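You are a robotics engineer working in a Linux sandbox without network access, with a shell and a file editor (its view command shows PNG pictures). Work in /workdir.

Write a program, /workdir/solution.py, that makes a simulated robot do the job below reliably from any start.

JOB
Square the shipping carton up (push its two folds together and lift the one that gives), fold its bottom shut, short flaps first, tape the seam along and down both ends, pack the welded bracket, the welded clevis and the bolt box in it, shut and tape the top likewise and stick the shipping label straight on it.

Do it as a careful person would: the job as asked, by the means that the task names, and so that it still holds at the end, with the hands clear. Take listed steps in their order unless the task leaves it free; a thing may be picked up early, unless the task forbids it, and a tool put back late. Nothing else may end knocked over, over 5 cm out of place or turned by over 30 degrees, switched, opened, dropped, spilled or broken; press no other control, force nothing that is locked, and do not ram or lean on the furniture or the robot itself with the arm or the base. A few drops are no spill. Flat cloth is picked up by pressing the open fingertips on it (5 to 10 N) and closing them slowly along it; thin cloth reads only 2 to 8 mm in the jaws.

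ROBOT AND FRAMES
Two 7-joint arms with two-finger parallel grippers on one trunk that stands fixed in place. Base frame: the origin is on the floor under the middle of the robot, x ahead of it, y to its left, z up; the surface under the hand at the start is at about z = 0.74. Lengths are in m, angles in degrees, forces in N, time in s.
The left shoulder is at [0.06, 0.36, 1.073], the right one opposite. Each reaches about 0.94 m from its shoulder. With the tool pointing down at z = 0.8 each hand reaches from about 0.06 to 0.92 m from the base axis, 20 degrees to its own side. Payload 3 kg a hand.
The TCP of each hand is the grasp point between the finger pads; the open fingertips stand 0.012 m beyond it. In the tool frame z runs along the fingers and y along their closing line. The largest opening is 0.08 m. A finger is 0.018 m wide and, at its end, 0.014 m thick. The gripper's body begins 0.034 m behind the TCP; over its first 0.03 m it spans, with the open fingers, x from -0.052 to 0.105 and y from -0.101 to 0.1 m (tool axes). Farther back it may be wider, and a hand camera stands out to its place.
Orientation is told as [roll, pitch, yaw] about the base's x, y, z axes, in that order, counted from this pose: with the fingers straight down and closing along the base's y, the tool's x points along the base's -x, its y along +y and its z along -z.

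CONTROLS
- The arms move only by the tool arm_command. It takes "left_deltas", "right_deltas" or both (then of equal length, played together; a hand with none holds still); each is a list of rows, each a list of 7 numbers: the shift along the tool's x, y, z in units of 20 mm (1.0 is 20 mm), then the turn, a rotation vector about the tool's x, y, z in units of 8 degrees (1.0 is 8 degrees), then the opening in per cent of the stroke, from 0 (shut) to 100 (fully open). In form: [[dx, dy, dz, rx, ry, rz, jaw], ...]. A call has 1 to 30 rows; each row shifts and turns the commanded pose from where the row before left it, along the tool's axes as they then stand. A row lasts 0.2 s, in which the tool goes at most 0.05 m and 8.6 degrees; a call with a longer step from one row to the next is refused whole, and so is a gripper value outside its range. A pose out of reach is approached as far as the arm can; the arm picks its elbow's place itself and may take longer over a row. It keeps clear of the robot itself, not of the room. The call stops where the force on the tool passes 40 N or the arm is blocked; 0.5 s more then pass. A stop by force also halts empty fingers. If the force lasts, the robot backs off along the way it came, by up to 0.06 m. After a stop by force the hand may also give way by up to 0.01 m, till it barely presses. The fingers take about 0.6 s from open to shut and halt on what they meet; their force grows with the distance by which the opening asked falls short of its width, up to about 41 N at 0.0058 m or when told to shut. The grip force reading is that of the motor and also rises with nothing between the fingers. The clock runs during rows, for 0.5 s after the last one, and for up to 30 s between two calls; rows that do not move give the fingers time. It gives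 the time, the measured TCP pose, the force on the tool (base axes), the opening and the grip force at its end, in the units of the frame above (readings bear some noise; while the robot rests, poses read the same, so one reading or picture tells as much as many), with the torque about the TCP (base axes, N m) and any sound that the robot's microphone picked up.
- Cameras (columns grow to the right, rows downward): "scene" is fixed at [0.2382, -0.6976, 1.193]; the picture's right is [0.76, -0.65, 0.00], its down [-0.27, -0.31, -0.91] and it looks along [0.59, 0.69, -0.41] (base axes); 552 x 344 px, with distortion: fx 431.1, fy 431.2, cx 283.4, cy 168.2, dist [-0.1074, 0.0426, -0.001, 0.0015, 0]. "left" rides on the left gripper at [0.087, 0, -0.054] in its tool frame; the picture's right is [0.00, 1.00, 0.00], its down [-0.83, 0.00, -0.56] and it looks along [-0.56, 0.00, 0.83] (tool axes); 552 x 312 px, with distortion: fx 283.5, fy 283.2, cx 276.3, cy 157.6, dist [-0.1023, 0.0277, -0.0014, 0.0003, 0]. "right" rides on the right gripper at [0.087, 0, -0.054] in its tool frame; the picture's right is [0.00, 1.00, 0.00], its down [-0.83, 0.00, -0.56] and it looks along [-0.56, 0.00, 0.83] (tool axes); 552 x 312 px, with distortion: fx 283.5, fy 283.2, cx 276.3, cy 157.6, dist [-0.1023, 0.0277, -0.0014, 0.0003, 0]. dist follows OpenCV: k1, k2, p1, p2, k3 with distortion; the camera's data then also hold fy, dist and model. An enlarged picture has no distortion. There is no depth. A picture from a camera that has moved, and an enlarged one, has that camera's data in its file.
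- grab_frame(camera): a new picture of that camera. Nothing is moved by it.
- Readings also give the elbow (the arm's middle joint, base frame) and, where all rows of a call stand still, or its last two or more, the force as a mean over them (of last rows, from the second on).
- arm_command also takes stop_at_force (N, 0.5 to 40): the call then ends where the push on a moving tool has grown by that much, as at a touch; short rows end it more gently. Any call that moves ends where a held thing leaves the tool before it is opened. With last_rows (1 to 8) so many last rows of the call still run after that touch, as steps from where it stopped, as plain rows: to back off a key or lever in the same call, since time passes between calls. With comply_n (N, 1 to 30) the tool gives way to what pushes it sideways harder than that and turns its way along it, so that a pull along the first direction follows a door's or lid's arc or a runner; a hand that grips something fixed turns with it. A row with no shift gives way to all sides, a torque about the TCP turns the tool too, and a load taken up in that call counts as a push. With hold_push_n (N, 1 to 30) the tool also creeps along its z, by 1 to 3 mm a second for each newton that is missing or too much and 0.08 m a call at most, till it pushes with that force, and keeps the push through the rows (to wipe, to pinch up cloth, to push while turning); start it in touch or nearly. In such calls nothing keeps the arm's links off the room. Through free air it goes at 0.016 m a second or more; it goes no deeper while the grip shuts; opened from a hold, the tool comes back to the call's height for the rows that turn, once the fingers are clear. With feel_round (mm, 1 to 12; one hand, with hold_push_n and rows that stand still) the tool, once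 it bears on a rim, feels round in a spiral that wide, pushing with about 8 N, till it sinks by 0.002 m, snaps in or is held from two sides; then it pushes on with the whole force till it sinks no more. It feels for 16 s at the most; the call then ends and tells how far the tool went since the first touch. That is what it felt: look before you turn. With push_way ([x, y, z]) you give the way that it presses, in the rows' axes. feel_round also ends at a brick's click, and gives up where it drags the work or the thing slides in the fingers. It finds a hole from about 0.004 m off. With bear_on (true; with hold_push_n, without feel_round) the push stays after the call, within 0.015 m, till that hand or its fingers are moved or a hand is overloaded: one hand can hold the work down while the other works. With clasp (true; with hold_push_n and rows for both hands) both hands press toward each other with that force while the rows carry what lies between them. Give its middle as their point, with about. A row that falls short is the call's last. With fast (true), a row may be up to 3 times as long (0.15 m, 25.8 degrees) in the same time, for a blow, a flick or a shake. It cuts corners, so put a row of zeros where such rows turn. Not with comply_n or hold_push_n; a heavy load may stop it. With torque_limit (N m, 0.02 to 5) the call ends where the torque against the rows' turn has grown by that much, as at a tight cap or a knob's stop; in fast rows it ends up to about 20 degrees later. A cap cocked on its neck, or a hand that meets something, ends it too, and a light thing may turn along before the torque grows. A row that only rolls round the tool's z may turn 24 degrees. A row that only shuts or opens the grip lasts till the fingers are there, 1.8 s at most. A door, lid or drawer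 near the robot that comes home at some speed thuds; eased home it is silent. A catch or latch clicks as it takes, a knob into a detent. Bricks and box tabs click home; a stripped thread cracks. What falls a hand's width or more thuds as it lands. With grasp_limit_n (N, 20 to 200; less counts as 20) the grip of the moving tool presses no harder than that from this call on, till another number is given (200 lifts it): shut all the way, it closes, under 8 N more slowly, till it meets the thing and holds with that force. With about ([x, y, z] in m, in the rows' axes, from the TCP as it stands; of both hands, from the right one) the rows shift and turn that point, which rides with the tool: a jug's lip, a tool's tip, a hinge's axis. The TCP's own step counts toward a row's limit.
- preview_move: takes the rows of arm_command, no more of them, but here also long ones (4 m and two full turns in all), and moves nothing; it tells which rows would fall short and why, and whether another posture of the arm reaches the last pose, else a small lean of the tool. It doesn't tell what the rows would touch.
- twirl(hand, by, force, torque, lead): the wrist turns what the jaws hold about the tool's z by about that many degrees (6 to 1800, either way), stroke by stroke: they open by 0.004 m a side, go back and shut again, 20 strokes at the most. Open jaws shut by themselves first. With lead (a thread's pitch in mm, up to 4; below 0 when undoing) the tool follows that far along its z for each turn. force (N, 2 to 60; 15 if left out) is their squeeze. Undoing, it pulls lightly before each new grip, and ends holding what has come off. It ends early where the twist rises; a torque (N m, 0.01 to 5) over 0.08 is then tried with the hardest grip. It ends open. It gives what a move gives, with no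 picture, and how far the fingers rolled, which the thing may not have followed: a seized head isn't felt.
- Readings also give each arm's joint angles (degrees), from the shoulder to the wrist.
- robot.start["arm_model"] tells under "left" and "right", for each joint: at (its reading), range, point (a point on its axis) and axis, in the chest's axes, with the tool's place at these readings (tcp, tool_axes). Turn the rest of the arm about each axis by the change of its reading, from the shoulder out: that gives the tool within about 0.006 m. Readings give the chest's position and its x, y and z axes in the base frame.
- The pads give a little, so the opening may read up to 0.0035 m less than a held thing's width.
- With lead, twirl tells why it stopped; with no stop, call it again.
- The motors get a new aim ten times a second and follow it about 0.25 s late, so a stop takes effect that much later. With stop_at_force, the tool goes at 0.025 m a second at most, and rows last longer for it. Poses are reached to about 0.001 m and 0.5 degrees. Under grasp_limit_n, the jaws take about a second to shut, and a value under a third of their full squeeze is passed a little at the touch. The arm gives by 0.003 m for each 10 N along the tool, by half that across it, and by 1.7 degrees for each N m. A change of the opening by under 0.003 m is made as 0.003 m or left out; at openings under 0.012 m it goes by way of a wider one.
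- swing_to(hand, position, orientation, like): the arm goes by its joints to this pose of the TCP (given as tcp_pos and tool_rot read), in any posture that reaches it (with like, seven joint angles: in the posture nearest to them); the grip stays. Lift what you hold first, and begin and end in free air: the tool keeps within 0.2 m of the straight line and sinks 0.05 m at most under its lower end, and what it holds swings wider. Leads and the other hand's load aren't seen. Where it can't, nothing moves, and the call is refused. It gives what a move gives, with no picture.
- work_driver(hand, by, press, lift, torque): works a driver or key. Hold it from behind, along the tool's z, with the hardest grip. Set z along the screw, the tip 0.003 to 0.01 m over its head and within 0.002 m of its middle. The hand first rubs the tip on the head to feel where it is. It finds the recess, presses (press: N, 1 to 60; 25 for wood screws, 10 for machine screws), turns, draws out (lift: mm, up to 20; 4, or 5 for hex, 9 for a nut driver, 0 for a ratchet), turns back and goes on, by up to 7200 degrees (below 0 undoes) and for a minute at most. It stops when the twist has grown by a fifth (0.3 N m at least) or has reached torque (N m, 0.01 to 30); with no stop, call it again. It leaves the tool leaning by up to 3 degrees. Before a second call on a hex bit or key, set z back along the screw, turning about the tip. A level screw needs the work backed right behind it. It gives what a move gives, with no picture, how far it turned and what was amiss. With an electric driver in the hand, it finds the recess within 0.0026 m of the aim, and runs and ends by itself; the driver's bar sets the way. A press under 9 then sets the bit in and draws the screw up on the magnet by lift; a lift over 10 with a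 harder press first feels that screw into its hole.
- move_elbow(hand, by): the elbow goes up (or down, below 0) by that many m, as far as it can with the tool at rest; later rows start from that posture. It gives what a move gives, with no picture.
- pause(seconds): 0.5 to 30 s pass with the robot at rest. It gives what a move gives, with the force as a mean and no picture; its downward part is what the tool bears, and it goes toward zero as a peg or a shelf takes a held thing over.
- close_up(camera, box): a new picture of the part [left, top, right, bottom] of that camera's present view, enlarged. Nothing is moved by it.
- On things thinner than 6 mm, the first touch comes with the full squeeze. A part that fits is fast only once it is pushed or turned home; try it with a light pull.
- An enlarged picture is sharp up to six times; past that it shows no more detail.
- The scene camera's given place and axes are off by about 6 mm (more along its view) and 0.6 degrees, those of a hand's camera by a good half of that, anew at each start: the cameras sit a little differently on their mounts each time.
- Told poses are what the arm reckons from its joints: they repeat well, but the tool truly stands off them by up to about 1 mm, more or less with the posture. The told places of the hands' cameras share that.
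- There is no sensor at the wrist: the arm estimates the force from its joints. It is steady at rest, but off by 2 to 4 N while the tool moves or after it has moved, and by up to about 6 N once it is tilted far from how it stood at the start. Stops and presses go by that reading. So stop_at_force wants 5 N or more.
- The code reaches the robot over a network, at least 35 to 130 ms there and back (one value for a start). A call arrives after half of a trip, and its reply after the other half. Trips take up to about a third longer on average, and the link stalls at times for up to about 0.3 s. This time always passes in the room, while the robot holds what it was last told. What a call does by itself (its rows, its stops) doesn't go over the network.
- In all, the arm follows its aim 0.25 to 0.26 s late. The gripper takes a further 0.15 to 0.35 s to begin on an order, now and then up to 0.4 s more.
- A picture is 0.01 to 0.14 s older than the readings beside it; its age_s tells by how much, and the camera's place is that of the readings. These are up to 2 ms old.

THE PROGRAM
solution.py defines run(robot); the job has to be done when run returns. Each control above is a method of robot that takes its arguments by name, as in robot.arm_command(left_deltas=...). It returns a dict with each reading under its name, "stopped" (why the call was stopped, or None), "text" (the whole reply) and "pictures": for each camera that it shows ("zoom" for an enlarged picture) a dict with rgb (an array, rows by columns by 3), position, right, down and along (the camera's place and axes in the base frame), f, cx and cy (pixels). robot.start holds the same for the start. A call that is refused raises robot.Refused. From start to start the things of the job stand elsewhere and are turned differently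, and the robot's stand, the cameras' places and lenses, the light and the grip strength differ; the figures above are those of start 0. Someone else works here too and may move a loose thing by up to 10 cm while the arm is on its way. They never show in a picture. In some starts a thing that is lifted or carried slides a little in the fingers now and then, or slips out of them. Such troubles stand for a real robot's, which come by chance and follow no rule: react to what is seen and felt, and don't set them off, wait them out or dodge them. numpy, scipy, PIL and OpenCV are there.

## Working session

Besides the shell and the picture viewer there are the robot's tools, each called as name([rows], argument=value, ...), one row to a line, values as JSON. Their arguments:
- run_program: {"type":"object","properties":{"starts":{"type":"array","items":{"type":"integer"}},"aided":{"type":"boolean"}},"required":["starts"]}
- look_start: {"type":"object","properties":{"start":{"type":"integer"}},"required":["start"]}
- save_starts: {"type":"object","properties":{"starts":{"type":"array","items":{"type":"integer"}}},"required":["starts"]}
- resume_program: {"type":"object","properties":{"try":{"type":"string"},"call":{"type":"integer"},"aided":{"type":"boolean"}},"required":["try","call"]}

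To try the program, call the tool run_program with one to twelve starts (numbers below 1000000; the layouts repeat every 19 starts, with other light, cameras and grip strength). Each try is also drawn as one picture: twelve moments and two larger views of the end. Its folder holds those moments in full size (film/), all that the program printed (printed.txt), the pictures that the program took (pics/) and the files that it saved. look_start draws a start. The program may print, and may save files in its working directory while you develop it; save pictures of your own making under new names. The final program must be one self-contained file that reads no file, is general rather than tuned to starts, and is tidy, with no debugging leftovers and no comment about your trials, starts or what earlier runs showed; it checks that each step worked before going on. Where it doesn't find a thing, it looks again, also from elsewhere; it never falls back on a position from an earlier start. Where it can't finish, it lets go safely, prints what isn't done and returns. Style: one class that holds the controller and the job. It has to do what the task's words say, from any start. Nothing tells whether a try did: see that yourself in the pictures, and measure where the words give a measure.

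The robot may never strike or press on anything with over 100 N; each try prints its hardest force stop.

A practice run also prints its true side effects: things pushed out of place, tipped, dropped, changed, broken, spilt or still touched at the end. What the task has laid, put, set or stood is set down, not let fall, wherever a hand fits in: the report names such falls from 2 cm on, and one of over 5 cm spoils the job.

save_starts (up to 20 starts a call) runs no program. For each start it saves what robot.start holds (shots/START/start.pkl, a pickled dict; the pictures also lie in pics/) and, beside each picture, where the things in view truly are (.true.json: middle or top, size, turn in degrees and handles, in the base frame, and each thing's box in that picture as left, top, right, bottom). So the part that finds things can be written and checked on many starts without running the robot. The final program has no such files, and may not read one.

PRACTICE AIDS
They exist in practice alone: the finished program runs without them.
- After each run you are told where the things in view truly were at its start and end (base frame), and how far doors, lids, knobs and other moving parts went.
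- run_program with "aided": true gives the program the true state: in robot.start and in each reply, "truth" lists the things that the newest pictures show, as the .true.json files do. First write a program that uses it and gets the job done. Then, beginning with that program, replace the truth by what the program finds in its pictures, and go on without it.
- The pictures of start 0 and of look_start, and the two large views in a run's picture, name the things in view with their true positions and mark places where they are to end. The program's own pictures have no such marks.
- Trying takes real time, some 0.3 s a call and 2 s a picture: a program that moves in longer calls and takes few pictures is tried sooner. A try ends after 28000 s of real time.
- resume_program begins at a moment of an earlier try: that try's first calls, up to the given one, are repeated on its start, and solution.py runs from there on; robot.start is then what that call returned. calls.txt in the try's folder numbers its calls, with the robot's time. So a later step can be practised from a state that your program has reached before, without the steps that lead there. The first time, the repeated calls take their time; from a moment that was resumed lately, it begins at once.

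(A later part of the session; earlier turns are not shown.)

```bash
cd /workdir; cat src/e_*.py; sed -n 1,170p src/f_job.py
```

```text
    # ------------------------------------------------------------------ handling the parts

    def clearance(self, points, but):
        """How far the points keep from the bounding boxes of all things but one."""
        gap = 1.0
        for name, place in self.places.items():
            if name != but:
                local = (points - [place[0], place[1], TABLE]) @ turn(UP, place[2])
                for solid in BOUNDS.get(name) or CARTON_BOUNDS[self.level]:
                    gap = min(gap, np.maximum(solid.min(axis=0) - local, local - solid.max(axis=0)).max(axis=1).min())
        return gap

    def opening(self, name):
        return 0.08 if name in self.tipped else PARTS[name][0] + 0.026

    def room(self, side, pose, name):
        """The clearance of a hand that is opened for the named part, at that pose and on its way there."""
        if not self.reaches(side, pose, 0.004):
            return -1.0
        points = hand_points(pose, self.opening(name))
        return min(points[:, 2].min() - TABLE, *(self.clearance(points + UP * height, name) for height in (0, 0.04, 0.08)))

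    def grasps(self, name, place, packing):
        """Poses that hold a part across its width, the plainest first; for packing, those from which it hangs low enough."""
        _, deep, shallow = PARTS[name]
        if name in self.tipped:
            ways = [(0, 0.772, 0, askew, 0) for askew in (0, 15, -15, 90)]
        elif not packing:
            slide = 0.006 if name == "clevis" else 0.02
            ways = [(lean, height, aside, askew, cant) for askew, cant in ((0, 0), (12, 0), (-12, 0), (0, 9), (0, -9))
                    for aside in (0, slide, -slide) for lean in (0, 20, -20, 35)
                    for height in (deep, shallow - (abs(lean) + abs(cant)) / 3000)]
        else:
            ways = [(30, 0.778, 0.025, 0, 0), (-30, 0.778, -0.025, 0, 0)] if name == "bolt box" else [(0, shallow, 0, 0, 0)]
        return [(np.array([*place[:2], height]) + way(azimuth) * aside, turn(way(azimuth), cant) @ hand(azimuth + askew, lean))
                for lean, height, aside, askew, cant in ways for azimuth in 180 + wrap(place[2], 180) + np.array([0, 180])]

    def best_grasp(self, side, name, place, packing):
        """The first grasp with ample room, else the one with the most; None if there is no room."""
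        best, most = None, 0.0015
        for pose in self.grasps(name, place, packing):
            gap = self.room(side, pose, name)
            if gap > most:
                best, most = pose, gap
            if gap > 0.009:
                break
        return best

    def pick(self, side, name, packing):
        """Takes a part up after a last look from close above it; gives the grasp, or None if there is none now."""
        for _ in range(5):
            pose = self.best_grasp(side, name, self.places[name], packing)
            if pose is None:
                return None
            self.jaw[side] = 100
            self.travel({side: raised(pose, 0.11)}, 0.98)
            before, tipped, place = self.places[name], name in self.tipped, self.spot([self.shoot(side)], name)
            self.places[name] = self.find(name, side) if place is None else place
            if place is None or np.hypot(*(place - before)[:2]) > 0.012 or tipped != (name in self.tipped):
                continue
            spin = turn(UP, np.clip(wrap(place[2] - before[2], 180), -15, 15))
            pose = spin @ (pose[0] - [*before[:2], 0]) + [*place[:2], 0], spin @ pose[1]
            self.go(side, raised(pose, 0.06), jaw=self.opening(name) / 0.0008)
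            if not self.go(side, pose, stop_at_force=12):
                width = self.grip(side, 0)
                if width > 0.003 if tipped else abs(width - PARTS[name][0] + 0.001) < 0.004:
                    self.carried = side, name, pose
                    self.shift(side, UP * 0.03, step=0.01)
                    return pose
            self.grip(side, self.opening(name) / 0.0008)
            self.shift(side, UP * 0.1)
        raise RuntimeError(f"the {name} can't be gripped")

    def carry_height(self, name, start, end):
        """The least height of the TCP at which the hand and the part in it pass over all things between two poses."""
        bulk = np.vstack([disc(0, 0, 0.055, [TABLE - start[0][2]]), *(hand_points((0, pose[1]), 0.04)[::5] for pose in (start, end))])
        points = (np.linspace(start[0], end[0], 12)[:, None] + bulk).reshape(-1, 3)
        return start[0][2] + next((lift for lift in (0.03, 0.06, 0.1) if self.clearance(points + UP * lift, name) > 0.012), 0.19)

    def free_spot(self, side, name, grasp, least_y):
        """A roomy place left of least_y where this hand can put the part, best one that the right hand can pack it from."""
        place, choices = self.places[name], []
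        spin = turn(UP, wrap(200 - bearing(grasp[1][:, 0])))
        heading = wrap(place[2] + bearing(spin[:, 0]), 180)
        for x in np.arange(self.front_edge + 0.045, 0.86, 0.025):
            for y in np.arange(least_y, self.left_edge - 0.04, 0.02):
                pose = spin @ (grasp[0] - [*place[:2], 0]) + [x, y, 0], spin @ grasp[1]
                if self.reaches(side, pose, 0.015):
                    space = self.clearance(np.array([[x, y, TABLE]]), name)
                    handy = any(self.reaches("right", each, 0.015) for each in self.grasps(name, (x, y, heading), True))
                    bonus = handy * (0.05 if self.level == ON_BOTTOM else 0.012)
                    choices.append((min(space, 0.075) + bonus + 0.002 * y - 0.002 * x, pose, (x, y, heading)))
        for _, pose, spot in sorted(choices, key=lambda choice: -choice[0]):
            if self.room(side, pose, name) > 0.003 and (self.level != ON_BOTTOM or self.best_grasp("right", name, spot, True)):
                return pose, np.array(spot)
        return None

    def relay(self, name, least_y):
        """Moves a part to a free spot left of least_y."""
        for side in SIGN:
            grasp = self.best_grasp(side, name, self.places[name], False)
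            if grasp is None or self.free_spot(side, name, grasp, least_y) is None:
                continue
            self.rest(OTHER[side])
            grasp = self.pick(side, name, False)
            if grasp is not None:
                pose, spot = self.free_spot(side, name, grasp, least_y) or (grasp, self.places[name])
                self.travel({side: raised(pose, 0.03)}, self.carry_height(name, grasp, pose), step=0.035)
                self.places[name] = spot
                self.set_down(pose)
                return
        raise RuntimeError(f"no hand can move the {name}")

    def clear_parts(self, least_y):
        """Moves the parts that are in the way of the work on the carton, as far as a hand gets at them."""
        def clear(place):
            return place[0] > 0.79 or place[1] > least_y - (0.06 if place[0] > self.front_edge + 0.15 else 0.01)

        for name in sorted(PARTS, key=lambda name: -self.places[name][1]):
            if not clear(self.places[name]):
                with suppress(RuntimeError):
                    self.repeat(lambda: self.relay(name, least_y), lambda: clear(self.find(name, "left")))

    # ------------------------------------------------------------------ squaring the carton up

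    def work_spot(self):
        """Where the upright carton is worked on: in reach of both hands, and midway between the feeder and the gun."""
        return np.array([max(0.67, self.front_edge + 0.09), np.clip(self.midway, -0.27, -0.18), -8.0])

    def flat_spot(self):
        return np.array([self.front_edge + 0.075, max(self.midway - 0.005, -0.32), -90.0])

    def lay_out(self):
        """Draws the flat carton straight before the robot, where both hands reach its folds."""
        goal = self.flat_spot()
        self.clear_parts(goal[1] + 0.41)
        for _ in range(6):
            place = self.find_lying()
            miss = goal - place[:3]
            if np.all(np.abs(miss) < [0.009, 0.015, 7]):
                return
            # The card only turns with the fingertips while it slides, so a short way is given a bow.
            bow = np.array([0.0, np.clip(abs(miss[2]) * 0.003 - np.hypot(*miss[:2]) / 2, 0.0, 0.05)])
            poses = [(np.array([*(place[:2] + miss[:2] * 1.07 * share + bow * sin(180 * share)), TABLE + 0.018]),
                      hand(place[2] + miss[2] * 1.15 * share + 270)) for share in np.linspace(0, 1, 12)]
            self.rest("left")
            self.jaw["right"] = 100
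            self.travel({"right": raised(poses[0], 0.02)}, 0.9)
            self.go("right", poses[0], step=0.004)
            self.go("right", *poses[1:], step=0.01)
            self.shift("right", UP * 0.05, step=0.02)
        raise RuntimeError("the flat carton can't be drawn into reach")

    def open_tube(self):
        """Pushes the folds together, lifts the right one and takes it over the top, well past square."""
        x, y, heading, shear = self.places["carton"]
        along, shear = way(heading), max(shear, 2.0)
        fold = np.array([x, y, TABLE + 0.014]) - along * (LENGTH + WIDTH * cos(shear)) / 2 - way(heading + 90) * 0.008

        def poses(angle, squeeze):
            away = max(0.0, 0.041 - 0.058 * cos(angle) / sin(angle)) - squeeze * max(0.0, cos(angle))
            left = fold - along * (0.008 + away) if anchored else fold - along * 0.075 + UP * 0.18
            right = fold + along * (LENGTH + 0.0105) + (WIDTH - squeeze) * (along * cos(angle) + UP * sin(angle))
            return (left, hand(heading + 180, 6)), (right, hand(heading, 6))

        anchored = True
        self.jaw = dict.fromkeys(SIGN, 55)
        self.travel({side: raised(pose, 0.05) for side, pose in zip(SIGN, poses(shear, -0.007))}, 0.98)
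        if self.go_both(poses(shear, -0.007), stop_at_force=12):
            raise RuntimeError("a finger came down on the carton")
        self.go_both(poses(shear, 0.0))
        angle, squeeze = shear, 0.0
        schedule = [(2, 12), (2.5, 22), (5, 24), (10, 24), (15, 22), (20, 20), (27, 16), (34, 14),
                    *[(goal, 13) for goal in range(41, 98, 7)], (103, 12), (111, 10), (120, 8), (130, 6), (137, 5), (110, 5), (95, 4)]
        for goal, force in schedule:
            if goal < shear:
                continue
            push = self.force("right") @ (along * cos(angle) + UP * sin(angle))
            harder = np.clip((force - push) / 2200, -0.006, 0.008)
            self.go_both(*[poses(angle + (goal - angle) * t, squeeze + harder * t) for t in (0.25, 0.5, 0.75, 1)])
            angle, squeeze = goal, squeeze + harder
            if angle == 34 and np.linalg.norm(self.pose("right")[0] - self.pose("left")[0]) > 0.377:
                self.go_both(*[poses(back, squeeze) for back in np.linspace(34, 2, 12)], poses(2, -0.007), step=0.01)
                raise RuntimeError("the fold doesn't give")
            if angle == 97:
                anchored = False
                self.go("left", shifted(self.aim["left"], -along * 0.006), poses(angle, squeeze)[0], step=0.03)
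        self.shift("right", along * 0.005 + UP * 0.03, step=0.005)

    def stand_up(self):
        """Clasps the lying tube by its ends and stands it on its top flaps; the hands end high enough to clear the feeder."""
        def hold(centre, gap, roll, azimuth=90):
            return clasp(centre, azimuth, gap, roll, 48)

        x, y, heading, _ = self.places["carton"]
        start = np.array([x, y, TABLE + 0.085]) - way(heading + 90) * 0.018
        ahead = self.front_edge + 0.105
        end = np.array([ahead, max(self.work_spot()[1], 0.26 - np.sqrt(0.765 ** 2 - (ahead - 0.08) ** 2)), ON_FLAPS + 0.0175])
        high = [1, 1, 0] * end + UP * 0.925
        self.jaw = dict.fromkeys(SIGN, 55)
        self.travel(dict(zip(SIGN, hold(start + UP * 0.06, 0.144, -33, heading + 180))), 0.98)
        self.go_both(hold(start, 0.129, -33, heading + 180))
        self.go_both(hold(start, 0.108, -33, heading + 180), step=0.003)
        self.go_both(hold(start + UP * 0.09, 0.108, -33, heading + 180), hold(high, 0.108, -33), step=0.02)
        self.go_both(*[hold(high, 0.108, roll) for roll in range(-27, 58, 6)])
        self.go_both(hold(end, 0.108, 57), step=0.01)
        self.level, self.places["carton"] = ON_FLAPS, np.array([ahead - 0.007, end[1], -90.0, 90.0])
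        self.go_both(hold(end, 0.128, 57), step=0.005)
        self.go_both(hold(end + UP * 0.05, 0.134, 45), hold(end + UP * 0.14, 0.154, 0))

    def square_up(self):
        self.lay_out()
        self.repeat(self.open_tube, lambda: self.find_lying()[3] > 70)
        self.stand_up()

    # ------------------------------------------------------------------ folding the flaps

    def on_short(self, sign, angle, gap, radius=0.052, y=0.0):
        return on_flap(self.at(sign * (LENGTH + BOARD) / 2, y, SHORT_HINGE - LONG_HINGE), sign * way(self.heading), angle, radius, gap)

    def on_long(self, sign, angle, gap, radius, x=0.0):
        return on_flap(self.at(x, sign * (WIDTH + BOARD) / 2), sign * way(self.heading + 90), angle, radius, gap)

    def push_long(self, sign, angle, gap=0.0):
        """The pose that pushes the left (+1) or right (-1) long flap to this angle."""
        rotation = hand(self.heading + 90 * sign, np.interp(angle, (-30, 0), (35, 52)))
        return touch(rotation, *self.on_long(sign, angle, gap, np.interp(angle, (0, 55), (0.069, 0.047))))

    def crease_both_shorts(self):
        """Folds both short flaps of the crosswise tube well over at once, so that they stay leaning in."""
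        def poses(angle, gap=0.0):
            rotations = {sign: hand(self.heading + 22 - 90 * sign) for sign in (-1, 1)}
            return [touch(rotation, *self.on_short(sign, angle, gap), -np.sign(sign * rotation[:, 1] @ way(self.heading)))
                    for sign, rotation in rotations.items()]

        self.jaw = dict.fromkeys(SIGN, 100)
        self.travel(dict(zip(SIGN, poses(0, 0.013))), 1.07)
        self.go_both(poses(0), step=0.01)
        self.go_both(*[poses(angle) for angle in range(5, 121, 5)])
        self.go_both(*[poses(angle, 0.003) for angle in range(111, 54, -8)])
        self.go_both([raised(pose, 0.08) for pose in poses(55, 0.003)])

    def turn_carton(self):
        """Pinches the near long flap and slides the tube round to the work spot, its seam pointing away."""
        start, goal = self.places["carton"][:3], self.work_spot()
        arm = -way(start[2] + 90) * (WIDTH + BOARD) / 2
        steps = [start, (start[0], goal[1], start[2]), *np.linspace((start[0], goal[1], start[2]), (start[0], *goal[1:]), 17), goal]
        poses = [(np.array([x, y, 0.972]) + turn(UP, heading - start[2]) @ arm, hand(heading)) for x, y, heading in steps]
        self.rest("left")
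        self.jaw["right"] = 40
        self.travel({"right": raised(poses[0], 0.05)})
        self.go("right", poses[0], step=0.02)
        self.grip("right", 0)
        self.go("right", *poses[1:], step=0.01)
        self.places["carton"] = np.array([*goal, 90.0])
        self.grip("right", 60)
        self.shift("right", UP * 0.07)

    def tuck_longs(self, start):
        """Holds the short flaps down till the left long flap is over them, and then brings the right one over."""
        between = self.at(0, -0.046, -0.008), hand(self.heading - 90)
        self.jaw = dict.fromkeys(SIGN, 100)
        self.travel({"left": raised(self.push_long(1, start, 0.03), 0.1), "right": raised(between, 0.14)})
        self.go_both((self.push_long(1, start, 0.01), raised(between, 0.07)), step=0.02)
        self.go("right", between, step=0.008)
        self.go("left", *[self.push_long(1, angle) for angle in np.arange(start, 65, 4)])
        self.go_both(*[(self.push_long(1, 64 + 4 * k), raised(between, 0.033 * k)) for k in (1, 2, 3, 4)])
        self.go("right", raised(self.push_long(-1, start, 0.03), 0.1), self.push_long(-1, start, 0.02), step=0.025, jaw=60)
        self.go("right", *[self.push_long(-1, angle) for angle in np.arange(start, 81, 4)], step=0.008)

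    def catch_longs(self):
        """Brings both long flaps most of the way down again from where they have sprung back to."""
        self.jaw = {"left": 100, "right": 60}
        self.travel({side: self.push_long(sign, 12, 0.012) for side, sign in SIGN.items()})
        self.go_both(*[(self.push_long(1, angle), self.push_long(-1, angle)) for angle in range(12, 81, 4)])

    def hold_longs(self):
        """Presses the long flaps home and leaves the left hand holding both, at the near end of the seam."""
        self.go_both(*[(self.push_long(1, angle), self.push_long(-1, angle)) for angle in (85, 89, 93)])
        self.press("right", self.push_long(-1, 93), 9)
        self.go("left", *[self.push_long(1, angle, 0.003) for angle in (80, 65, 50, 35, 18)])
        self.go("left", raised(self.push_long(1, 18, 0.01), 0.02), jaw=0)
        slanted = hand(self.heading + 150, 25)
        finger = np.sign(slanted[:, 1] @ way(self.heading + 90))
        self.go("left", *[touch(slanted, *self.on_long(1, angle, gap, 0.056, -0.07), finger, 0)
                          for angle, gap in [(18, 0.012), *((angle, 0) for angle in range(18, 89, 5))]])
        across = self.at(-0.075, 0, 0.002) - slanted @ [0.009, 0, 0.012], slanted
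        self.go("left", raised(across, 0.001), jaw=45, step=0.005)
        self.press("left", across, 12)
        self.shift("right", [0, -0.02, 0.1], step=0.02)

    def fold_bottom(self):
        self.find_standing(0, 0)
```

```bash
cd /workdir; sed -n 170,500p src/f_job.py
```

```text
        self.find_standing(0, 0)
        self.crease_both_shorts()
        self.find_standing(58, 0)
        self.turn_carton()
        self.find_standing(58, 0)
        self.tuck_longs(0)
        self.hold_longs()

    def crease_each_short(self):
        """Folds the short flaps of the packed carton well over in turn, while the left hand holds its rim."""
        def pose(sign, angle, gap=0.0):
            return touch(hand(self.heading + 180), *self.on_short(sign, angle, gap, np.interp(angle, (0, 50), (0.066, 0.052)), -0.025))

        rim = touch(hand(self.heading + 90, 45), self.at(0, 0.074, 0.002), UP)
        self.jaw = {"left": 5, "right": 60}
        self.travel({"left": raised(rim, 0.01)})
        self.go("left", raised(rim, -0.009), step=0.004)
        for sign in (-1, 1):
            self.travel({"right": pose(sign, 0, 0.012)}, 0.96)
            self.go("right", *[pose(sign, angle) for angle in range(0, 121, 5)])
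            self.go("right", *[pose(sign, angle, 0.004) for angle in range(107, 54, -13)])
        self.go_both([raised(self.aim[side], 0.1) for side in SIGN])

    def raise_longs(self):
        """Brings the spread long flaps upright, from where they spring back only a little."""
        def poses(outward, gap=0.0):
            if outward < 35:
                return [touch(hand(self.heading + 90 * sign, 35), *self.on_long(sign, -outward, gap, 0.066)) for sign in (1, -1)]
            rotations = {sign: hand(self.heading + 90 * sign, 35) for sign in (1, -1)}
            return [(self.on_long(sign, -outward, -BOARD / 2, FLAP)[0] + sign * way(self.heading + 90) * (gap - 0.001)
                     - rotation @ [-0.009, 0, 0.003], rotation) for sign, rotation in rotations.items()]

        self.jaw = dict.fromkeys(SIGN, 80)
        self.travel(dict(zip(SIGN, poses(78, 0.013))), 0.97, step=0.03)
        self.go_both(*[poses(outward) for outward in np.linspace(78, 0, 20)])
        self.go_both(*[poses(outward, outward / 4400) for outward in np.linspace(6, 35, 6)])
        self.go_both([raised(pose, 0.08) for pose in poses(35, 0.008)])

    def fold_top(self):
        self.find_standing(0, -75)
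        self.rest("left", "right")
        self.crease_each_short()
        self.raise_longs()
        self.find_standing(60, -27)
        self.tuck_longs(-32)
        self.hold_longs()

    # ------------------------------------------------------------------ taping

    def gun_pose(self, x, h, pitch, normal=90, force=0.0, point=ROLLER, y=0.0):
        """The pose that puts a point of the gun at (x, h) over the seam and presses with force against the normal."""
        outward = np.array([cos(normal), sin(normal)])
        frame = np.array([[-sin(pitch), cos(pitch)], [cos(pitch), sin(pitch)]])
        lever = frame @ point
        across = np.array([-lever[1], lever[0]])
        give = force * (0.00042 * outward + 0.022 * across * (across @ outward))
        x, h = np.array([x, h]) - give - lever
        rotation = axes(UP * cos(pitch) - way(self.heading) * sin(pitch), way(self.heading + 90))
        return self.at(x, y, h + 0.0005), turn(rotation[:, 1], -GUN_LEAN) @ rotation

    def take_gun(self):
        """Grips the gun by its handle and lifts it."""
        x, y, heading = self.find("gun", "right")
        grasp = np.array([x, y, TABLE]) + turn(UP, heading) @ GUN_GRIP, hand(heading + 180, GUN_LEAN)
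        self.jaw["right"] = 100
        self.travel({"right": raised(grasp, 0.06)}, 0.92)
        if self.go("right", grasp, stop_at_force=12) or abs(self.grip("right", 0) - 0.022) > 0.003:
            raise RuntimeError("the tape gun's handle isn't in the jaws")
        self.carried = "right", "gun", grasp
        self.shift("right", UP * 0.03, step=0.015)

    def gun_route(self):
        """Poses that stand the gun up beside the carton and take it round to the far end, its head low over the work top."""
        start, facing = self.carried[2]
        corners = [self.gun_pose(x, 0, 5, y=y) for x, y in ((0.06, -0.17), (0.145, -0.13), (0.145, 0))]
        bulk = np.vstack(placed(BOUNDS["gun"], self.places["gun"])) - start
        spin = Rotation.from_matrix(corners[0][1] @ facing.T).as_rotvec()
        route = []
        for share in np.linspace(0.125, 1, 8):
            rotation = Rotation.from_rotvec(spin * share).as_matrix()
            height = TABLE + 0.025 - (bulk @ rotation[2]).min()
            route.append((np.array([*(start + (corners[0][0] - start) * share)[:2], height]), rotation @ facing))
        return route + [raised(corner, height - corner[0][2]) for corner in corners[1:]]

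    def beside_carton(self):
        """The pose through which the gun passes between lying flat and standing over the seam."""
        return self.at(0.03, -0.26) * [1, 1, 0] + UP * 0.98, self.gun_pose(0, 0, 45)[1]

    def tape_end(self, sign, pitch):
        """Rolls the tape onto the far (+1) or near (-1) end, in short strokes: the jaws bear most under a growing push."""
        x, normal = sign * (LENGTH / 2 + BOARD + ROLLER_RADIUS), 90 - 90 * sign
        # Going down, the roller would catch on the wall's upper edge, so there it only dabs.
        strokes = [(h, h + 0.013) for h in np.linspace(-0.054, -0.015, 4)] if sign > 0 else [
            (-0.008, -0.008), (-0.015, -0.028), (-0.029, -0.042), (-0.043, -0.056)]
        for begin, end in strokes:
            self.go("right", self.gun_pose(x, begin, pitch, normal, -2), self.gun_pose(x, begin, pitch, normal, 6),
                    self.gun_pose(x, end, pitch, normal, 10), self.gun_pose(x, end, pitch, normal, -2), step=0.004)

    def cut_tape(self):
        """Tips the gun till its blade bites."""
        for pitch, force in ((44, 6), (41, 8), (44, 12), (38, 10)):
            self.go("right", self.gun_pose(-0.119, -0.033, pitch, point=BLADE), step=0.006)
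            self.go("right", self.gun_pose(-LENGTH / 2 - BOARD, -0.033, pitch, 180, force, BLADE), step=0.003)
            if "snap" in self.state["text"]:
                return

    def draw_tape(self):
        """Rolls the tape up the far end, along the seam and down the near end, and cuts it there."""
        gun = self.gun_pose
        self.go("right", *self.gun_route(), gun(0.14, -0.054, 5))
        self.go("right", gun(0.133, -0.054, 5), step=0.01)
        self.tape_end(1, 5)
        self.go("right", gun(0.129, -0.002, 5), gun(0.129, 0.012, 5), gun(0.122, 0.021, 5), gun(0.106, 0.021, 5), step=0.006)
        self.go("right", gun(0.106, 0.014, 5), step=0.003)
        top = 0.014 - self.press("right", self.aim["right"], 5)
        self.go("right", gun(0, top, 5), step=0.008)
        hold = touch(hand(self.heading + 90, 45), *self.on_long(1, 90, 0, 0.027))
        self.shift("left", UP * 0.03, step=0.01)
        self.go("left", shifted(self.aim["left"], way(self.heading + 90) * 0.06), raised(hold, 0.03), jaw=100)
        self.go("left", raised(hold, -0.001), step=0.01)
        self.press("left", hold, 18)
        self.go("right", gun(-0.106, top, 10), step=0.008)
        self.go("right", gun(-0.108, 0.02, 14), gun(-0.12, 0.02, 25), gun(-0.131, 0.012, 35), gun(-0.133, -0.002, 50),
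                gun(-0.131, -0.007, 60), step=0.008)
        self.tape_end(-1, 60)
        self.go("right", gun(-0.131, -0.055, 60), step=0.004)
        self.cut_tape()
        self.go("right", gun(-0.14, -0.05, 42), gun(-0.145, 0.03, 25), step=0.015)

    def return_gun(self):
        self.go("right", self.gun_pose(-0.03, 0.06, 15, y=-0.03), self.gun_pose(0.05, 0.05, 20, y=-0.17), self.beside_carton(),
                raised(self.carried[2], 0.05))
        self.set_down(self.carried[2])

    def taped(self):
        """Whether tape shows all along the seam and down both ends."""
        self.find_standing(90, 90, 35)
        views = self.view_standing(0, SIGN)
        self.rest("left")
        for sign in (1, -1):
            views += self.look(right=(self.at(sign * 0.085, 0), self.heading + 90 - 90 * sign, CAMERA_TILT, 0.17))
        track = [(x, BOARD, UP) for x in np.linspace(-0.095, 0.095, 14)]
        track += [(sign * (LENGTH / 2 + BOARD), h, sign * way(self.heading)) for sign in (1, -1) for h in (-0.016, -0.03, -0.044)]
        for x, h, outward in track:
            points = np.array([self.at(x, y, h) for y in (-0.04, -0.012, 0.012, 0.04)])
            if not any(self.sample(view, view["tint"][..., 0], points) @ [-0.5, 0.5, 0.5, -0.5] > 0.06
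                       for view in views if (view["origin"] - points[0]) @ outward > 0.02):
                return False
        return True

    def tape_once(self):
        if np.linalg.norm(self.aim["left"][0] - self.at(-0.075, 0)) > 0.05:
            self.restore_gun()
            self.find_standing(87, 35, 90)
            self.catch_longs()
            self.hold_longs()
        self.find_standing(90, 90, sides=["right"])
        self.take_gun()
        self.draw_tape()
        self.return_gun()
        self.shift("left", UP * 0.08)

    def restore_gun(self):
        self.find("gun", "right")

    def tape(self):
        self.repeat(self.tape_once, self.taped, 5)
        self.restore_gun()

    # ------------------------------------------------------------------ packing

    def flip(self):
        """Clasps the carton by its long walls and turns it end over end onto its taped bottom."""
        goal = self.work_spot()
        start = self.at(0.02, 0) * [1, 1, 0] + UP * 0.845
        high, end = (np.array([*goal[:2], height]) - way(goal[2]) * 0.02 for height in (0.945, 0.827))

        def hold(centre, gap, roll, heading=goal[2]):
            return clasp(centre, heading + 90, gap, -roll, np.interp(roll, (0, 90, 120, 180), (-60, -80, -90, -135)))

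        self.rest("left", "right")
        self.jaw = dict.fromkeys(SIGN, 60)
        self.travel({side: (self.at(0, 0.22 * sign, 0.12), hand(180 + 55 * sign)) for side, sign in SIGN.items()})
        self.go_both(hold(start + UP * 0.15, 0.14, 0, self.heading), hold(start, 0.095, 0, self.heading))
        self.go_both(hold(start, 0.072, 0, self.heading), step=0.003)
        self.go_both(hold(start + UP * 0.05, 0.072, 0, self.heading), hold(high, 0.072, 0), step=0.02)
        self.go_both(*[hold(high, 0.072, roll) for roll in range(5, 181, 5)])
        self.go_both(hold(end + UP * 0.02, 0.072, 180), step=0.015)
        self.go_both(hold(end - UP * 0.004, 0.072, 180), step=0.003, stop_at_force=6)
        self.level, self.places["carton"] = ON_BOTTOM, np.array([*goal, 90.0])
        self.go_both([shifted(self.aim[side], way(goal[2] + 90) * 0.028 * sign) for side, sign in SIGN.items()], step=0.005)
        self.go_both(hold(end + UP * 0.15, 0.13, 180))

    def spread(self):
        """Bends both long flaps far out, so that a hand can come down on the rim."""
        def poses(outward, gap=0.0):
            contacts = {sign: self.on_long(sign, -outward, -BOARD - gap, 0.058, -0.022) for sign in (1, -1)}
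            return [touch(hand(self.heading + 90 * sign, 22), point, -normal) for sign, (point, normal) in contacts.items()]

        self.jaw = dict.fromkeys(SIGN, 80)
        self.travel(dict(zip(SIGN, poses(0, 0.012))), 0.98, step=0.03)
        self.go_both(*[poses(outward) for outward in range(0, 146, 5)])
        self.go_both(*[poses(outward) for outward in range(138, 84, -7)])
        self.go_both([raised(pose, 0.08) for pose in poses(89)])

    def put_in(self, name):
        """Brings a part into the right hand's reach, takes it and lowers it into its corner of the carton."""
        self.find_standing(0, -75)
        for _ in range(4):
            self.find(name, "left" if self.places[name][1] > 0.15 else "right")
            if self.best_grasp("right", name, self.places[name], True) is None:
                self.relay(name, self.places["carton"][1] + 0.28)
                continue
            self.rest("left")
            if self.pick("right", name, True) is not None:
                break
        else:
            raise RuntimeError(f"the {name} can't be brought into reach")
        x, y, azimuth = {"bracket": (0.046, 0.029, 180), "clevis": (0.044, -0.033, 180), "bolt box": (-0.046, 0, 0)}[name]
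        width = self.state["right_width"]
        pose = self.at(x, np.sign(y) * min(abs(y), 0.047 - width / 2), -0.036), hand(self.heading + azimuth)
        self.travel({"right": (self.at(0, 0.14, 0.1), pose[1])}, 0.943, step=0.035)
        self.go("right", (self.at(0, y, 0.1), pose[1]), raised(pose, 0.12), step=0.035)
        self.go("right", raised(pose, 0.03), step=0.02)
        self.go("right", pose, step=0.004)
        self.carried = None
        self.grip("right", min(100, (width + 0.01) / 0.0008))
        self.shift("right", UP * 0.17, step=0.03)

    def packed(self, name):
        """Whether the part shows on the carton's floor."""
        self.rest("left")
        view, = self.look(right=(self.at(0, 0, -0.08), self.heading + 180, 8, 0.32))
        inside = self.paint(view, placed([block((-0.1, 0.1), (-0.06, 0.06), (0, 0.04))], self.places["carton"]))
        return bool(self.blobs(self.colour(view, name) * inside))

    def turn_over(self):
        self.flip()
        self.find_standing(0, 0)
        self.spread()

    def pack(self):
        for name in PARTS:
            self.repeat(lambda: self.put_in(name), lambda: self.packed(name), 7)
            del self.places[name]

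    # ------------------------------------------------------------------ labelling

    def take_label(self):
        """Pinches the label's free end and peels it off the feeder."""
        x, y, heading = self.find("feeder", "left")
        grasp = pinch(np.array([x, y, TABLE + LABEL_HEIGHT + 0.001]) - way(heading) * PANEL / 2, heading, 36, 0.022)
        self.jaw["left"] = 90
        self.travel({"left": shifted(grasp, -way(heading) * 0.07 + UP * 0.06)})
        self.go("left", shifted(grasp, -way(heading) * 0.05), step=0.02)
        if self.go("left", grasp, stop_at_force=9):
            raise RuntimeError("a finger met the feeder")
        self.grip("left", 0)
        self.go("left", *[shifted(grasp, -way(heading) * back + UP * up) for back, up in ((0.005, 0.02), (0.015, 0.05), (0.03, 0.12))],
                step=0.01)

    def lay_label(self):
        """Lays the label along the seam, far end first, pushes it on and slides the fingers off it."""
        def pose(slope):
            hinge = self.at(1.5 * PANEL, 0, 0.002) + 2 * PANEL * (UP * sin(slope) - way(self.heading) * cos(slope))
            return pinch(hinge, self.heading, np.interp(slope, (0, 50), (55, 33)), 0.024)

        self.go("left", raised(pose(50), 0.06), jaw=0)
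        self.go("left", raised(pose(50), 0.01), step=0.02)
        self.go("left", *[pose(slope) for slope in range(50, 9, -5)], step=0.005)
        idle = self.force("left")[2]
        self.go("left", pose(5), pose(0), step=0.005)
        self.press("left", pose(0), idle + 10)
        self.grip("left", 12)
        self.shift("left", -0.036 * self.aim["left"][1][:, 2], step=0.004)
        self.shift("left", [-0.03, 0, 0.06])
        self.rest("left")

    def rub_label(self):
        self.jaw["right"] = 50
        for panel in (1, 0, -1):
            middle = np.array([*self.places["label"][:2], self.at(0, 0, 0.002)[2]]) + way(self.heading) * panel * PANEL
            pad = touch(hand(self.heading + 180), middle, UP)
            self.travel({"right": raised(pad, 0.006)}, 0.88, step=0.02)
            self.go("right", raised(pad, -0.005), step=0.002)
        self.shift("right", UP * 0.05, step=0.02)

    def labelled(self):
        """Whether the label shows on the carton's top; notes its place."""
        views = self.look(right=(self.at(0, 0), self.heading + 180, 10, 0.24))
        guesses = [(*self.at(x, y)[:2], self.heading + turned)
                   for x in (0, -0.03, 0.03) for y in (0, -0.02, 0.02) for turned in (0, -20, 20)]
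        self.places["label"], match = self.search(
            views, "label", lambda place: placed(SHAPES["label"], place, self.at(0, 0, 0.002)[2]), guesses, (0.03, 0.03, 10))
        return match > 0.6

    def label(self):
        self.rest("right")
        self.repeat(self.take_label, lambda: 0.00015 < self.state["left_width"] < 0.002)
        self.repeat(self.lay_label, self.labelled, 3)
        self.rub_label()
        if not self.labelled() or abs(self.places["label"][2] - self.heading) > 5:
            raise RuntimeError("the label doesn't sit straight")

    def steps(self):
        return [("look round", self.survey), ("square the carton up", self.square_up),
                ("fold the bottom shut", self.fold_bottom), ("tape the bottom", self.tape),
                ("turn the carton over", self.turn_over), ("pack the parts", self.pack),
                ("fold the top shut", self.fold_top), ("tape the top", self.tape), ("stick the label on", self.label)]

    def work(self):
        steps = self.steps()
        for index, (_, step) in enumerate(steps):
            try:
                step()
            except (RuntimeError, self.robot.Refused) as trouble:
                print(f"Stopped, since {trouble}. Not done: " + ", ".join(name for name, _ in steps[index:]))
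                self.let_go()
                break
        self.rest("left", "right")


def run(robot):
    Packer(robot).work()
```

```bash
cd /workdir; cat dev/hook.py dev/exp.py dev/code.sh dev/sum.sh dev/lg.sh dev/ed.py
```

```text
# ======== development hook (not part of the final program)
import pickle, sys, json, os, traceback, time
np.set_printoptions(precision=4, suppress=True, linewidth=200)
LOG = open('log.txt', 'w')
def log(*a): print(*a, file=LOG, flush=True)
def f1(v, n=1, k=1): return ','.join(f'{x*k:.{n}f}' for x in v)
class Proxy:
    def __init__(s, robot, n=0):
        s.r = robot; s.start = robot.start; s.Refused = robot.Refused; s.n = n; s.truth = {}; s.shots = []; s.job = None
    def __getattr__(s, name):
        def call(**k):
            st = [f.name for f in traceback.extract_stack()[:-1] if f.name not in ('_run_module_as_main', '_run_code', 'run', 'move', 'go', 'go_both', 'shift', '<module>', '<listcomp>', '<dictcomp>', '<lambda>', 'wrapped', 'attempt', 'exp')]
            try: r = getattr(s.r, name)(**k)
            except s.Refused as e: log('REFUSED', name, e); raise
            s.n += 1
            if name == 'grab_frame':
                s.truth = {t['name']: t for t in r.get('truth', [])}
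                s.shots.append((s.n, k['camera'], {a: b for a, b in s.job.state.items() if a not in ('pictures', 'text', 'arm_model', 'truth')}, r['pictures'][k['camera']], s.truth, st[-3:]))
                log(f"#{s.n} pic{len(s.shots)-1} {k['camera']}")
            else:
                notes = [l[:170] for l in r['text'].split('\n') if not l.startswith(('left_', 'right_', 'time_s', 'chest', 'left joints', 'right joints', 'stops so far')) and l.strip()]
                out = f"#{s.n} {r['time_s']:.0f} {'/'.join(st[-2:])}"
                for h in SIGN:
                    if h + '_deltas' in k or k.get('hand') == h:
                        out += f" {h[0].upper()} {f1(r[h+'_tcp_pos'],0,1e3)} F{f1(r[h+'_force'],0)} w{r[h+'_width']*1e3:.1f}{'g%.0f' % r[h+'_gripper_force'] if r[h+'_gripper_force'] > 5 else ''} q{f1(r[h+'_joint angles'],0)}"
                log(out, *(['!!', *notes] if notes else []))
            return r
        return call
    def save(s):
        sh = [(n, c, st, {**p, 'rgb': cv2.imencode('.png', p['rgb'])[1]}, t, w) for n, c, st, p, t, w in s.shots]
        pickle.dump({'shots': sh, 'grey': s.job.grey, 'mount': s.job.mount}, open('shots.pkl', 'wb'))
NAMES = {'bracket': 'welded bracket', 'clevis': 'welded clevis', 'bolt box': 'bolt box', 'feeder': 'label feeder', 'gun': 'red tape gun', 'label': 'shipping label'}
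def run(robot):
    cfg = json.load(open('/workdir/out/cfg.json'))
    saved = pickle.load(open(cfg['state'], 'rb')) if cfg.get('state') else None
    px = Proxy(robot, saved['n'] if saved else 0); job = Packer(px); px.job = job
    if saved: job.__dict__.update(saved['vars'])
    try: exp(job, px, cfg)
    except Exception: log(traceback.format_exc()); print(traceback.format_exc().strip().split("\n")[-1][:100])
    finally: px.save()
def exp(j, px, cfg):
    def watch(name):
        f = getattr(j, name)
        def wrapped(*a, **k):
            r = f(*a, **k)
            show = lambda v: None if v is None else np.round(v, 4)
            if name in ('find_lying', 'find_standing'):
                log('  >>', name, a, show(j.places['carton']), show(r) if name == 'find_standing' else '', 'match %.2f' % j.last_match)
                t = px.truth.get('shipping carton')
                if t: log('     truth', t['centre'], t['yaw'], t.get('tilt'), {k[16:].replace(' flap', ''): v['now'] for k, v in px.truth.items() if 'now' in v and 'carton' in k})
            elif name == 'search': j.last_match = r[1]
            elif name in ('taped', 'packed'): log('  >>', name, a, r)
            elif name == 'spot':
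                t = px.truth.get(NAMES[a[1]]); log('  >> spot', a[1], show(r), 'match %.2f' % j.last_match, 'truth', t and (t['centre'], t['yaw'], t.get('tilt')))
            return r
        setattr(j, name, wrapped)
    for name in ('find_lying', 'find_standing', 'search', 'spot', 'taped', 'packed'): watch(name)
    lg = j.let_go
    def let_go(): log('  !! LET GO', traceback.format_exc()[-400:]); lg()
    j.let_go = let_go
    def T(tag, *names, cam='scene', pic=False, at=None, size=.3):
        r = px.r.grab_frame(camera=cam); px.n += 1; tr = {t['name']: t for t in r.get('truth', [])}; t = tr.get('shipping carton')
        log('  T', tag, t and (t['centre'], t['yaw'], t.get('tilt')), {k[16:].replace(' flap', ''): v['now'] for k, v in tr.items() if 'now' in v and any(n in k for n in names)}, [(k, v['centre'], v.get('yaw'), v.get('tilt')) for k, v in tr.items() if 'now' not in v and 'centre' in v and any(n in k for n in names)], 'L', j.state['left_force'], 'R', j.state['right_force'])
        p = r['pictures'][cam]
        if at is not None:
            v = np.column_stack([p['right'], p['down'], p['along']]).T @ (at - p['position']); x = v[:2] / v[2]; x = x * (1 - .1 * x @ x); u, w = p['f'] * x[0] + p['cx'], p['f'] * x[1] + p['cy']; hw = p['f'] * size / v[2] / 2; H = p['rgb'].shape[0]; hh = hw * H / 552
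            p = px.r.close_up(camera=cam, box=[int(max(0, u - hw)), int(max(0, w - hh)), int(min(552, u + hw)), int(min(H, w + hh))])['pictures']['zoom']; px.n += 1
        if pic or at is not None: cv2.imwrite(f'v_{tag}.png', p['rgb'][..., ::-1])
    j.T = T
    if cfg.get('code'):
        j.aim = {s: j.pose(s) if np.linalg.norm(j.pose(s)[0] - j.aim[s][0]) > .012 else j.aim[s] for s in SIGN}
        exec(open(cfg['code']).read(), {**globals(), 'j': j, 'self': j, 'px': px, 'T': T}); return
    steps = j.steps()
    for i in range(cfg.get('first', 0), cfg.get('last', 99) + 1):
        if i >= len(steps): break
        pickle.dump({'n': px.n, 'vars': {k: v for k, v in j.__dict__.items() if k not in ('robot', 'state') and not callable(v)}}, open(f'state{i}.pkl', 'wb'))
        log(f'==== step {i} {steps[i][0]} after call {px.n}', {k: np.round(v, 3).tolist() for k, v in j.places.items()}, j.front_edge, j.left_edge)
        steps[i][1]()
    pickle.dump({'n': px.n, 'vars': {k: v for k, v in j.__dict__.items() if k not in ('robot', 'state') and not callable(v)}}, open(f'state{i+1}.pkl', 'wb'))
    log('==== end after call', px.n)
    j.rest('left', 'right')
#!/bin/bash
# code.sh stateN rundir <<code
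cd /workdir; cat > out/code.py; d=$(ls -d runs/$2* | head -1); echo "{\"code\":\"/workdir/out/code.py\",\"state\":\"/workdir/$d/state$1.pkl\"}" > out/cfg.json; python3 -c "import pickle;print('$d call',pickle.load(open('$d/state$1.pkl','rb'))['n'])"; dev/build.sh
#!/bin/bash
# sum.sh runprefix : steps, troubles and checks of each try
for d in /workdir/runs/$1*; do echo "#### $(basename $d) grip $(grep -o 'g[0-9][0-9]' $d/log.txt | sort | tail -1) | $(grep '^====' $d/log.txt | sed 's/==== step \([0-9]\).*after call \([0-9]*\).*/\1:\2/; s/==== end after call/end/' | tr '\n' ' ')"
grep "!! [^hL]\|!! heard.*\(stop\|thud\|leant\)\|Error\|REFUSED\|>> \(taped\|packed\).*False\|^  ##" $d/log.txt | grep -v "set_down.*changed by\|flip.*changed by" | sed 's/ q[-0-9,]*//g; s/; the commanded.*//' | cut -c1-${W:-210} | head -${N:-14}; done
#!/bin/bash
# lg.sh rundir [from-pattern] : log without pictures and joint angles
d=$(ls -d /workdir/runs/$1* | head -1); sed -n "/${2:-.}/,\$p" $d/log.txt | grep -v "^#[0-9]* pic\|^  File\|^    [a-z~]\|^  *[~^]" | sed 's/ q[-0-9,]*//g' | cut -c1-${W:-190}
"""from ed import R ; R(file_letter, old, new)"""
import glob
def R(letter,old,new,count=1):
    p=glob.glob(f'/workdir/src/{letter}_*.py')[0]; s=open(p).read()
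    assert s.count(old)>=1,('missing',old[:60]); assert count!=1 or s.count(old)==1,('many',old[:60])
    open(p,'w').write(s.replace(old,new))
def F(letter,name,new):
    """replaces the whole method/function"""
    import re
    p=glob.glob(f'/workdir/src/{letter}_*.py')[0]; s=open(p).read()
    m=re.search(r'^( *)def '+name+r'\(',s,re.M); ind=m.group(1)
    e=re.search(r'\n\n+(?='+ind+r'\S|\S|\Z)',s[m.start():]); end=m.start()+e.start() if e else len(s)
    open(p,'w').write(s[:m.start()]+new.strip('\n')+s[end:])
```

```bash
cd /workdir; ls runs | tail -30; ls runs/077* runs/078* runs/079* runs/080* | head -80; cat dev/sheet.py
```

```text
070_start57
071_start0
071_start100
071_start102
071_start105
072_start0
073_start0
074_start0
075_start0
076_start0
077_start0
078_start0
079_start0
080_start0
081_start100
081_start101
081_start102
081_start104
081_start105
081_start109
082_start191
082_start192
082_start193
082_start194
082_start197
082_start202
082_start203
082_start207
083_start191
084_start191
runs/077_start0:
calls.txt
film
film.png
log.txt
pics
printed.txt
shots.pkl
solution.py
v_a.png
v_b.png
v_c.png
v_d.png
v_h.png

runs/078_start0:
calls.txt
film
film.png
log.txt
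pics
printed.txt
shots.pkl
solution.py
v_a.png
v_b.png
v_c.png
v_d.png
v_h.png

runs/079_start0:
calls.txt
film
film.png
log.txt
pics
printed.txt
shots.pkl
solution.py
v_a.png
v_b.png
v_c.png
v_d.png
v_h.png

runs/080_start0:
calls.txt
film
film.png
log.txt
pics
printed.txt
shots.pkl
solution.py
v_a.png
v_b.png
v_c.png
v_d.png
v_h.png
import sys
from PIL import Image, ImageDraw
def sheet(files,out,cols=3,scale=1.0,labels=None):
    ims=[Image.open(f).convert('RGB') for f in files]
    w=max(i.width for i in ims); h=max(i.height for i in ims)
    w2,h2=int(w*scale),int(h*scale)
    rows=(len(ims)+cols-1)//cols
    S=Image.new('RGB',(w2*cols,h2*rows))
    for k,i in enumerate(ims):
        s=min(w2/i.width,h2/i.height)
        i=i.resize((int(i.width*s),int(i.height*s)),Image.LANCZOS)
        d=ImageDraw.Draw(i); t=labels[k] if labels else '/'.join(files[k].split('/')[-3:])
        d.rectangle([0,0,6*len(t)+4,12],fill=(0,0,0)); d.text((2,0),t,fill=(255,255,0))
        S.paste(i,((k%cols)*w2,(k//cols)*h2))
    S.save(out)
if __name__=='__main__':
    sheet(sys.argv[4:],sys.argv[1],int(sys.argv[2]),float(sys.argv[3]))
```

```bash
cd /workdir; python3 dev/sheet.py out/a.png 3 0.9 runs/077_start0/v_[cd].png runs/078_start0/v_[cd].png runs/079_start0/v_[cd].png runs/080_start0/v_[cd].png runs/080_start0/v_h.png; grep -h "  T " runs/077*/log.txt runs/078*/log.txt runs/079*/log.txt runs/080*/log.txt | cut -c1-220; tail -40 runs/080_start0/solution.py | head -5; cat out/code.py
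```

```text
  T h ([0.653, -0.259, 0.866], -8.0, 90) {} [('red tape gun', [0.706, -0.448, 0.96], -9.0, 90)] L [-0.5, 5.1, 10.1] R [-1.3, -3.1, -2.4]
  T a ([0.653, -0.259, 0.866], -8.0, 90) {} [('red tape gun', [0.716, -0.454, 0.907], -7.0, 93)] L [-0.6, 5.2, 10.3] R [-0.7, -1.9, 2.8]
  T b ([0.643, -0.255, 0.866], -11.0, 90) {} [('red tape gun', [0.943, -0.464, 0.789], 175.0, 90)] L [-0.5, 1.9, 0.0] R [-0.6, 0.3, 0.4]
  T c ([0.643, -0.255, 0.866], -11.0, 90) {} [('red tape gun', [0.943, -0.464, 0.789], 175.0, 90)] L [-0.5, 1.9, 0.0] R [-0.6, 0.3, 0.4]
  T d ([0.643, -0.255, 0.866], -11.0, 90) {} [('red tape gun', [0.943, -0.464, 0.789], 175.0, 90)] L [-0.2, 2.1, -0.1] R [-0.9, -0.7, -1.2]
  T h ([0.653, -0.259, 0.866], -8.0, 90) {} [('red tape gun', [0.826, -0.323, 1.092], -11.0, 90)] L [0.4, 4.1, 9.7] R [-1.0, -4.2, -3.4]
  T a ([0.653, -0.259, 0.866], -8.0, 90) {} [('red tape gun', [0.92, -0.225, 0.769], 138.0, 0)] L [0.2, 4.9, 10.2] R [-0.1, -2.0, 1.9]
  T b ([0.643, -0.255, 0.866], -11.0, 90) {} [] L [-2.0, 2.1, -0.3] R [-0.4, -0.2, -0.3]
  T c ([0.643, -0.255, 0.866], -11.0, 90) {} [] L [-2.0, 2.1, -0.3] R [-0.4, -0.2, -0.3]
  T d ([0.643, -0.255, 0.866], -11.0, 90) {} [] L [-2.4, 1.8, -0.5] R [0.0, 0.9, 0.1]
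  T h ([0.653, -0.259, 0.866], -8.0, 90) {} [('red tape gun', [0.846, -0.205, 1.042], -16.0, 89)] L [-1.1, 5.1, 10.3] R [-1.0, -2.3, -2.6]
  T a ([0.653, -0.259, 0.866], -8.0, 90) {} [] L [0.1, 4.1, 10.1] R [-0.9, -1.6, 2.6]
  T b ([0.643, -0.255, 0.866], -11.0, 90) {} [] L [-0.8, 1.2, 1.1] R [-0.1, 0.4, 0.5]
  T c ([0.643, -0.255, 0.866], -11.0, 90) {} [] L [-0.8, 1.2, 1.1] R [-0.1, 0.4, 0.5]
  T d ([0.643, -0.255, 0.866], -11.0, 90) {} [] L [-0.8, 1.4, 1.4] R [-0.1, -0.4, -0.5]
  T h ([0.653, -0.259, 0.866], -8.0, 90) {} [('red tape gun', [0.841, -0.202, 1.009], -13.0, 90)] L [-0.4, 5.3, 10.5] R [-0.4, -1.8, -2.4]
  T a ([0.653, -0.259, 0.866], -8.0, 90) {} [('red tape gun', [0.84, -0.202, 0.894], -10.0, 90)] L [0.4, 4.3, 10.0] R [-0.8, -1.0, 1.9]
  T b ([0.576, -0.244, 0.866], -4.0, 90) {} [] L [-0.8, 1.2, 1.3] R [0.0, 0.4, 0.6]
  T c ([0.576, -0.244, 0.866], -4.0, 90) {} [] L [-0.8, 1.2, 1.3] R [0.0, 0.4, 0.6]
  T d ([0.576, -0.244, 0.866], -4.0, 90) {} [('red tape gun', [0.885, -0.221, 0.799], 170.0, 90)] L [-1.0, 1.5, 1.2] R [-0.6, -0.1, -0.9]
    def watch(name):
        f = getattr(j, name)
        def wrapped(*a, **k):
            r = f(*a, **k)
            show = lambda v: None if v is None else np.round(v, 4)
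self.places['carton']=np.array([0.6669,-0.1924,-7.2434,86.9])
self.jaw={'left':100,'right':0}
self.aim['right']=self.gun_pose(-0.131,-0.007,60)
x=-(LENGTH / 2 + BOARD + ROLLER_RADIUS); P=self.at(-.12,0,0)
def S(tag):
    T(tag,'gun',at=P,size=.16)
S('a0')
for k,(h,f) in enumerate(((-.007,-1),(-.007,6),(-.013,8),(-.02,10),(-.019,-1))):
    self.go('right',self.gun_pose(x,h,60,180,f),step=.004); S(f'a{k+1}')
```

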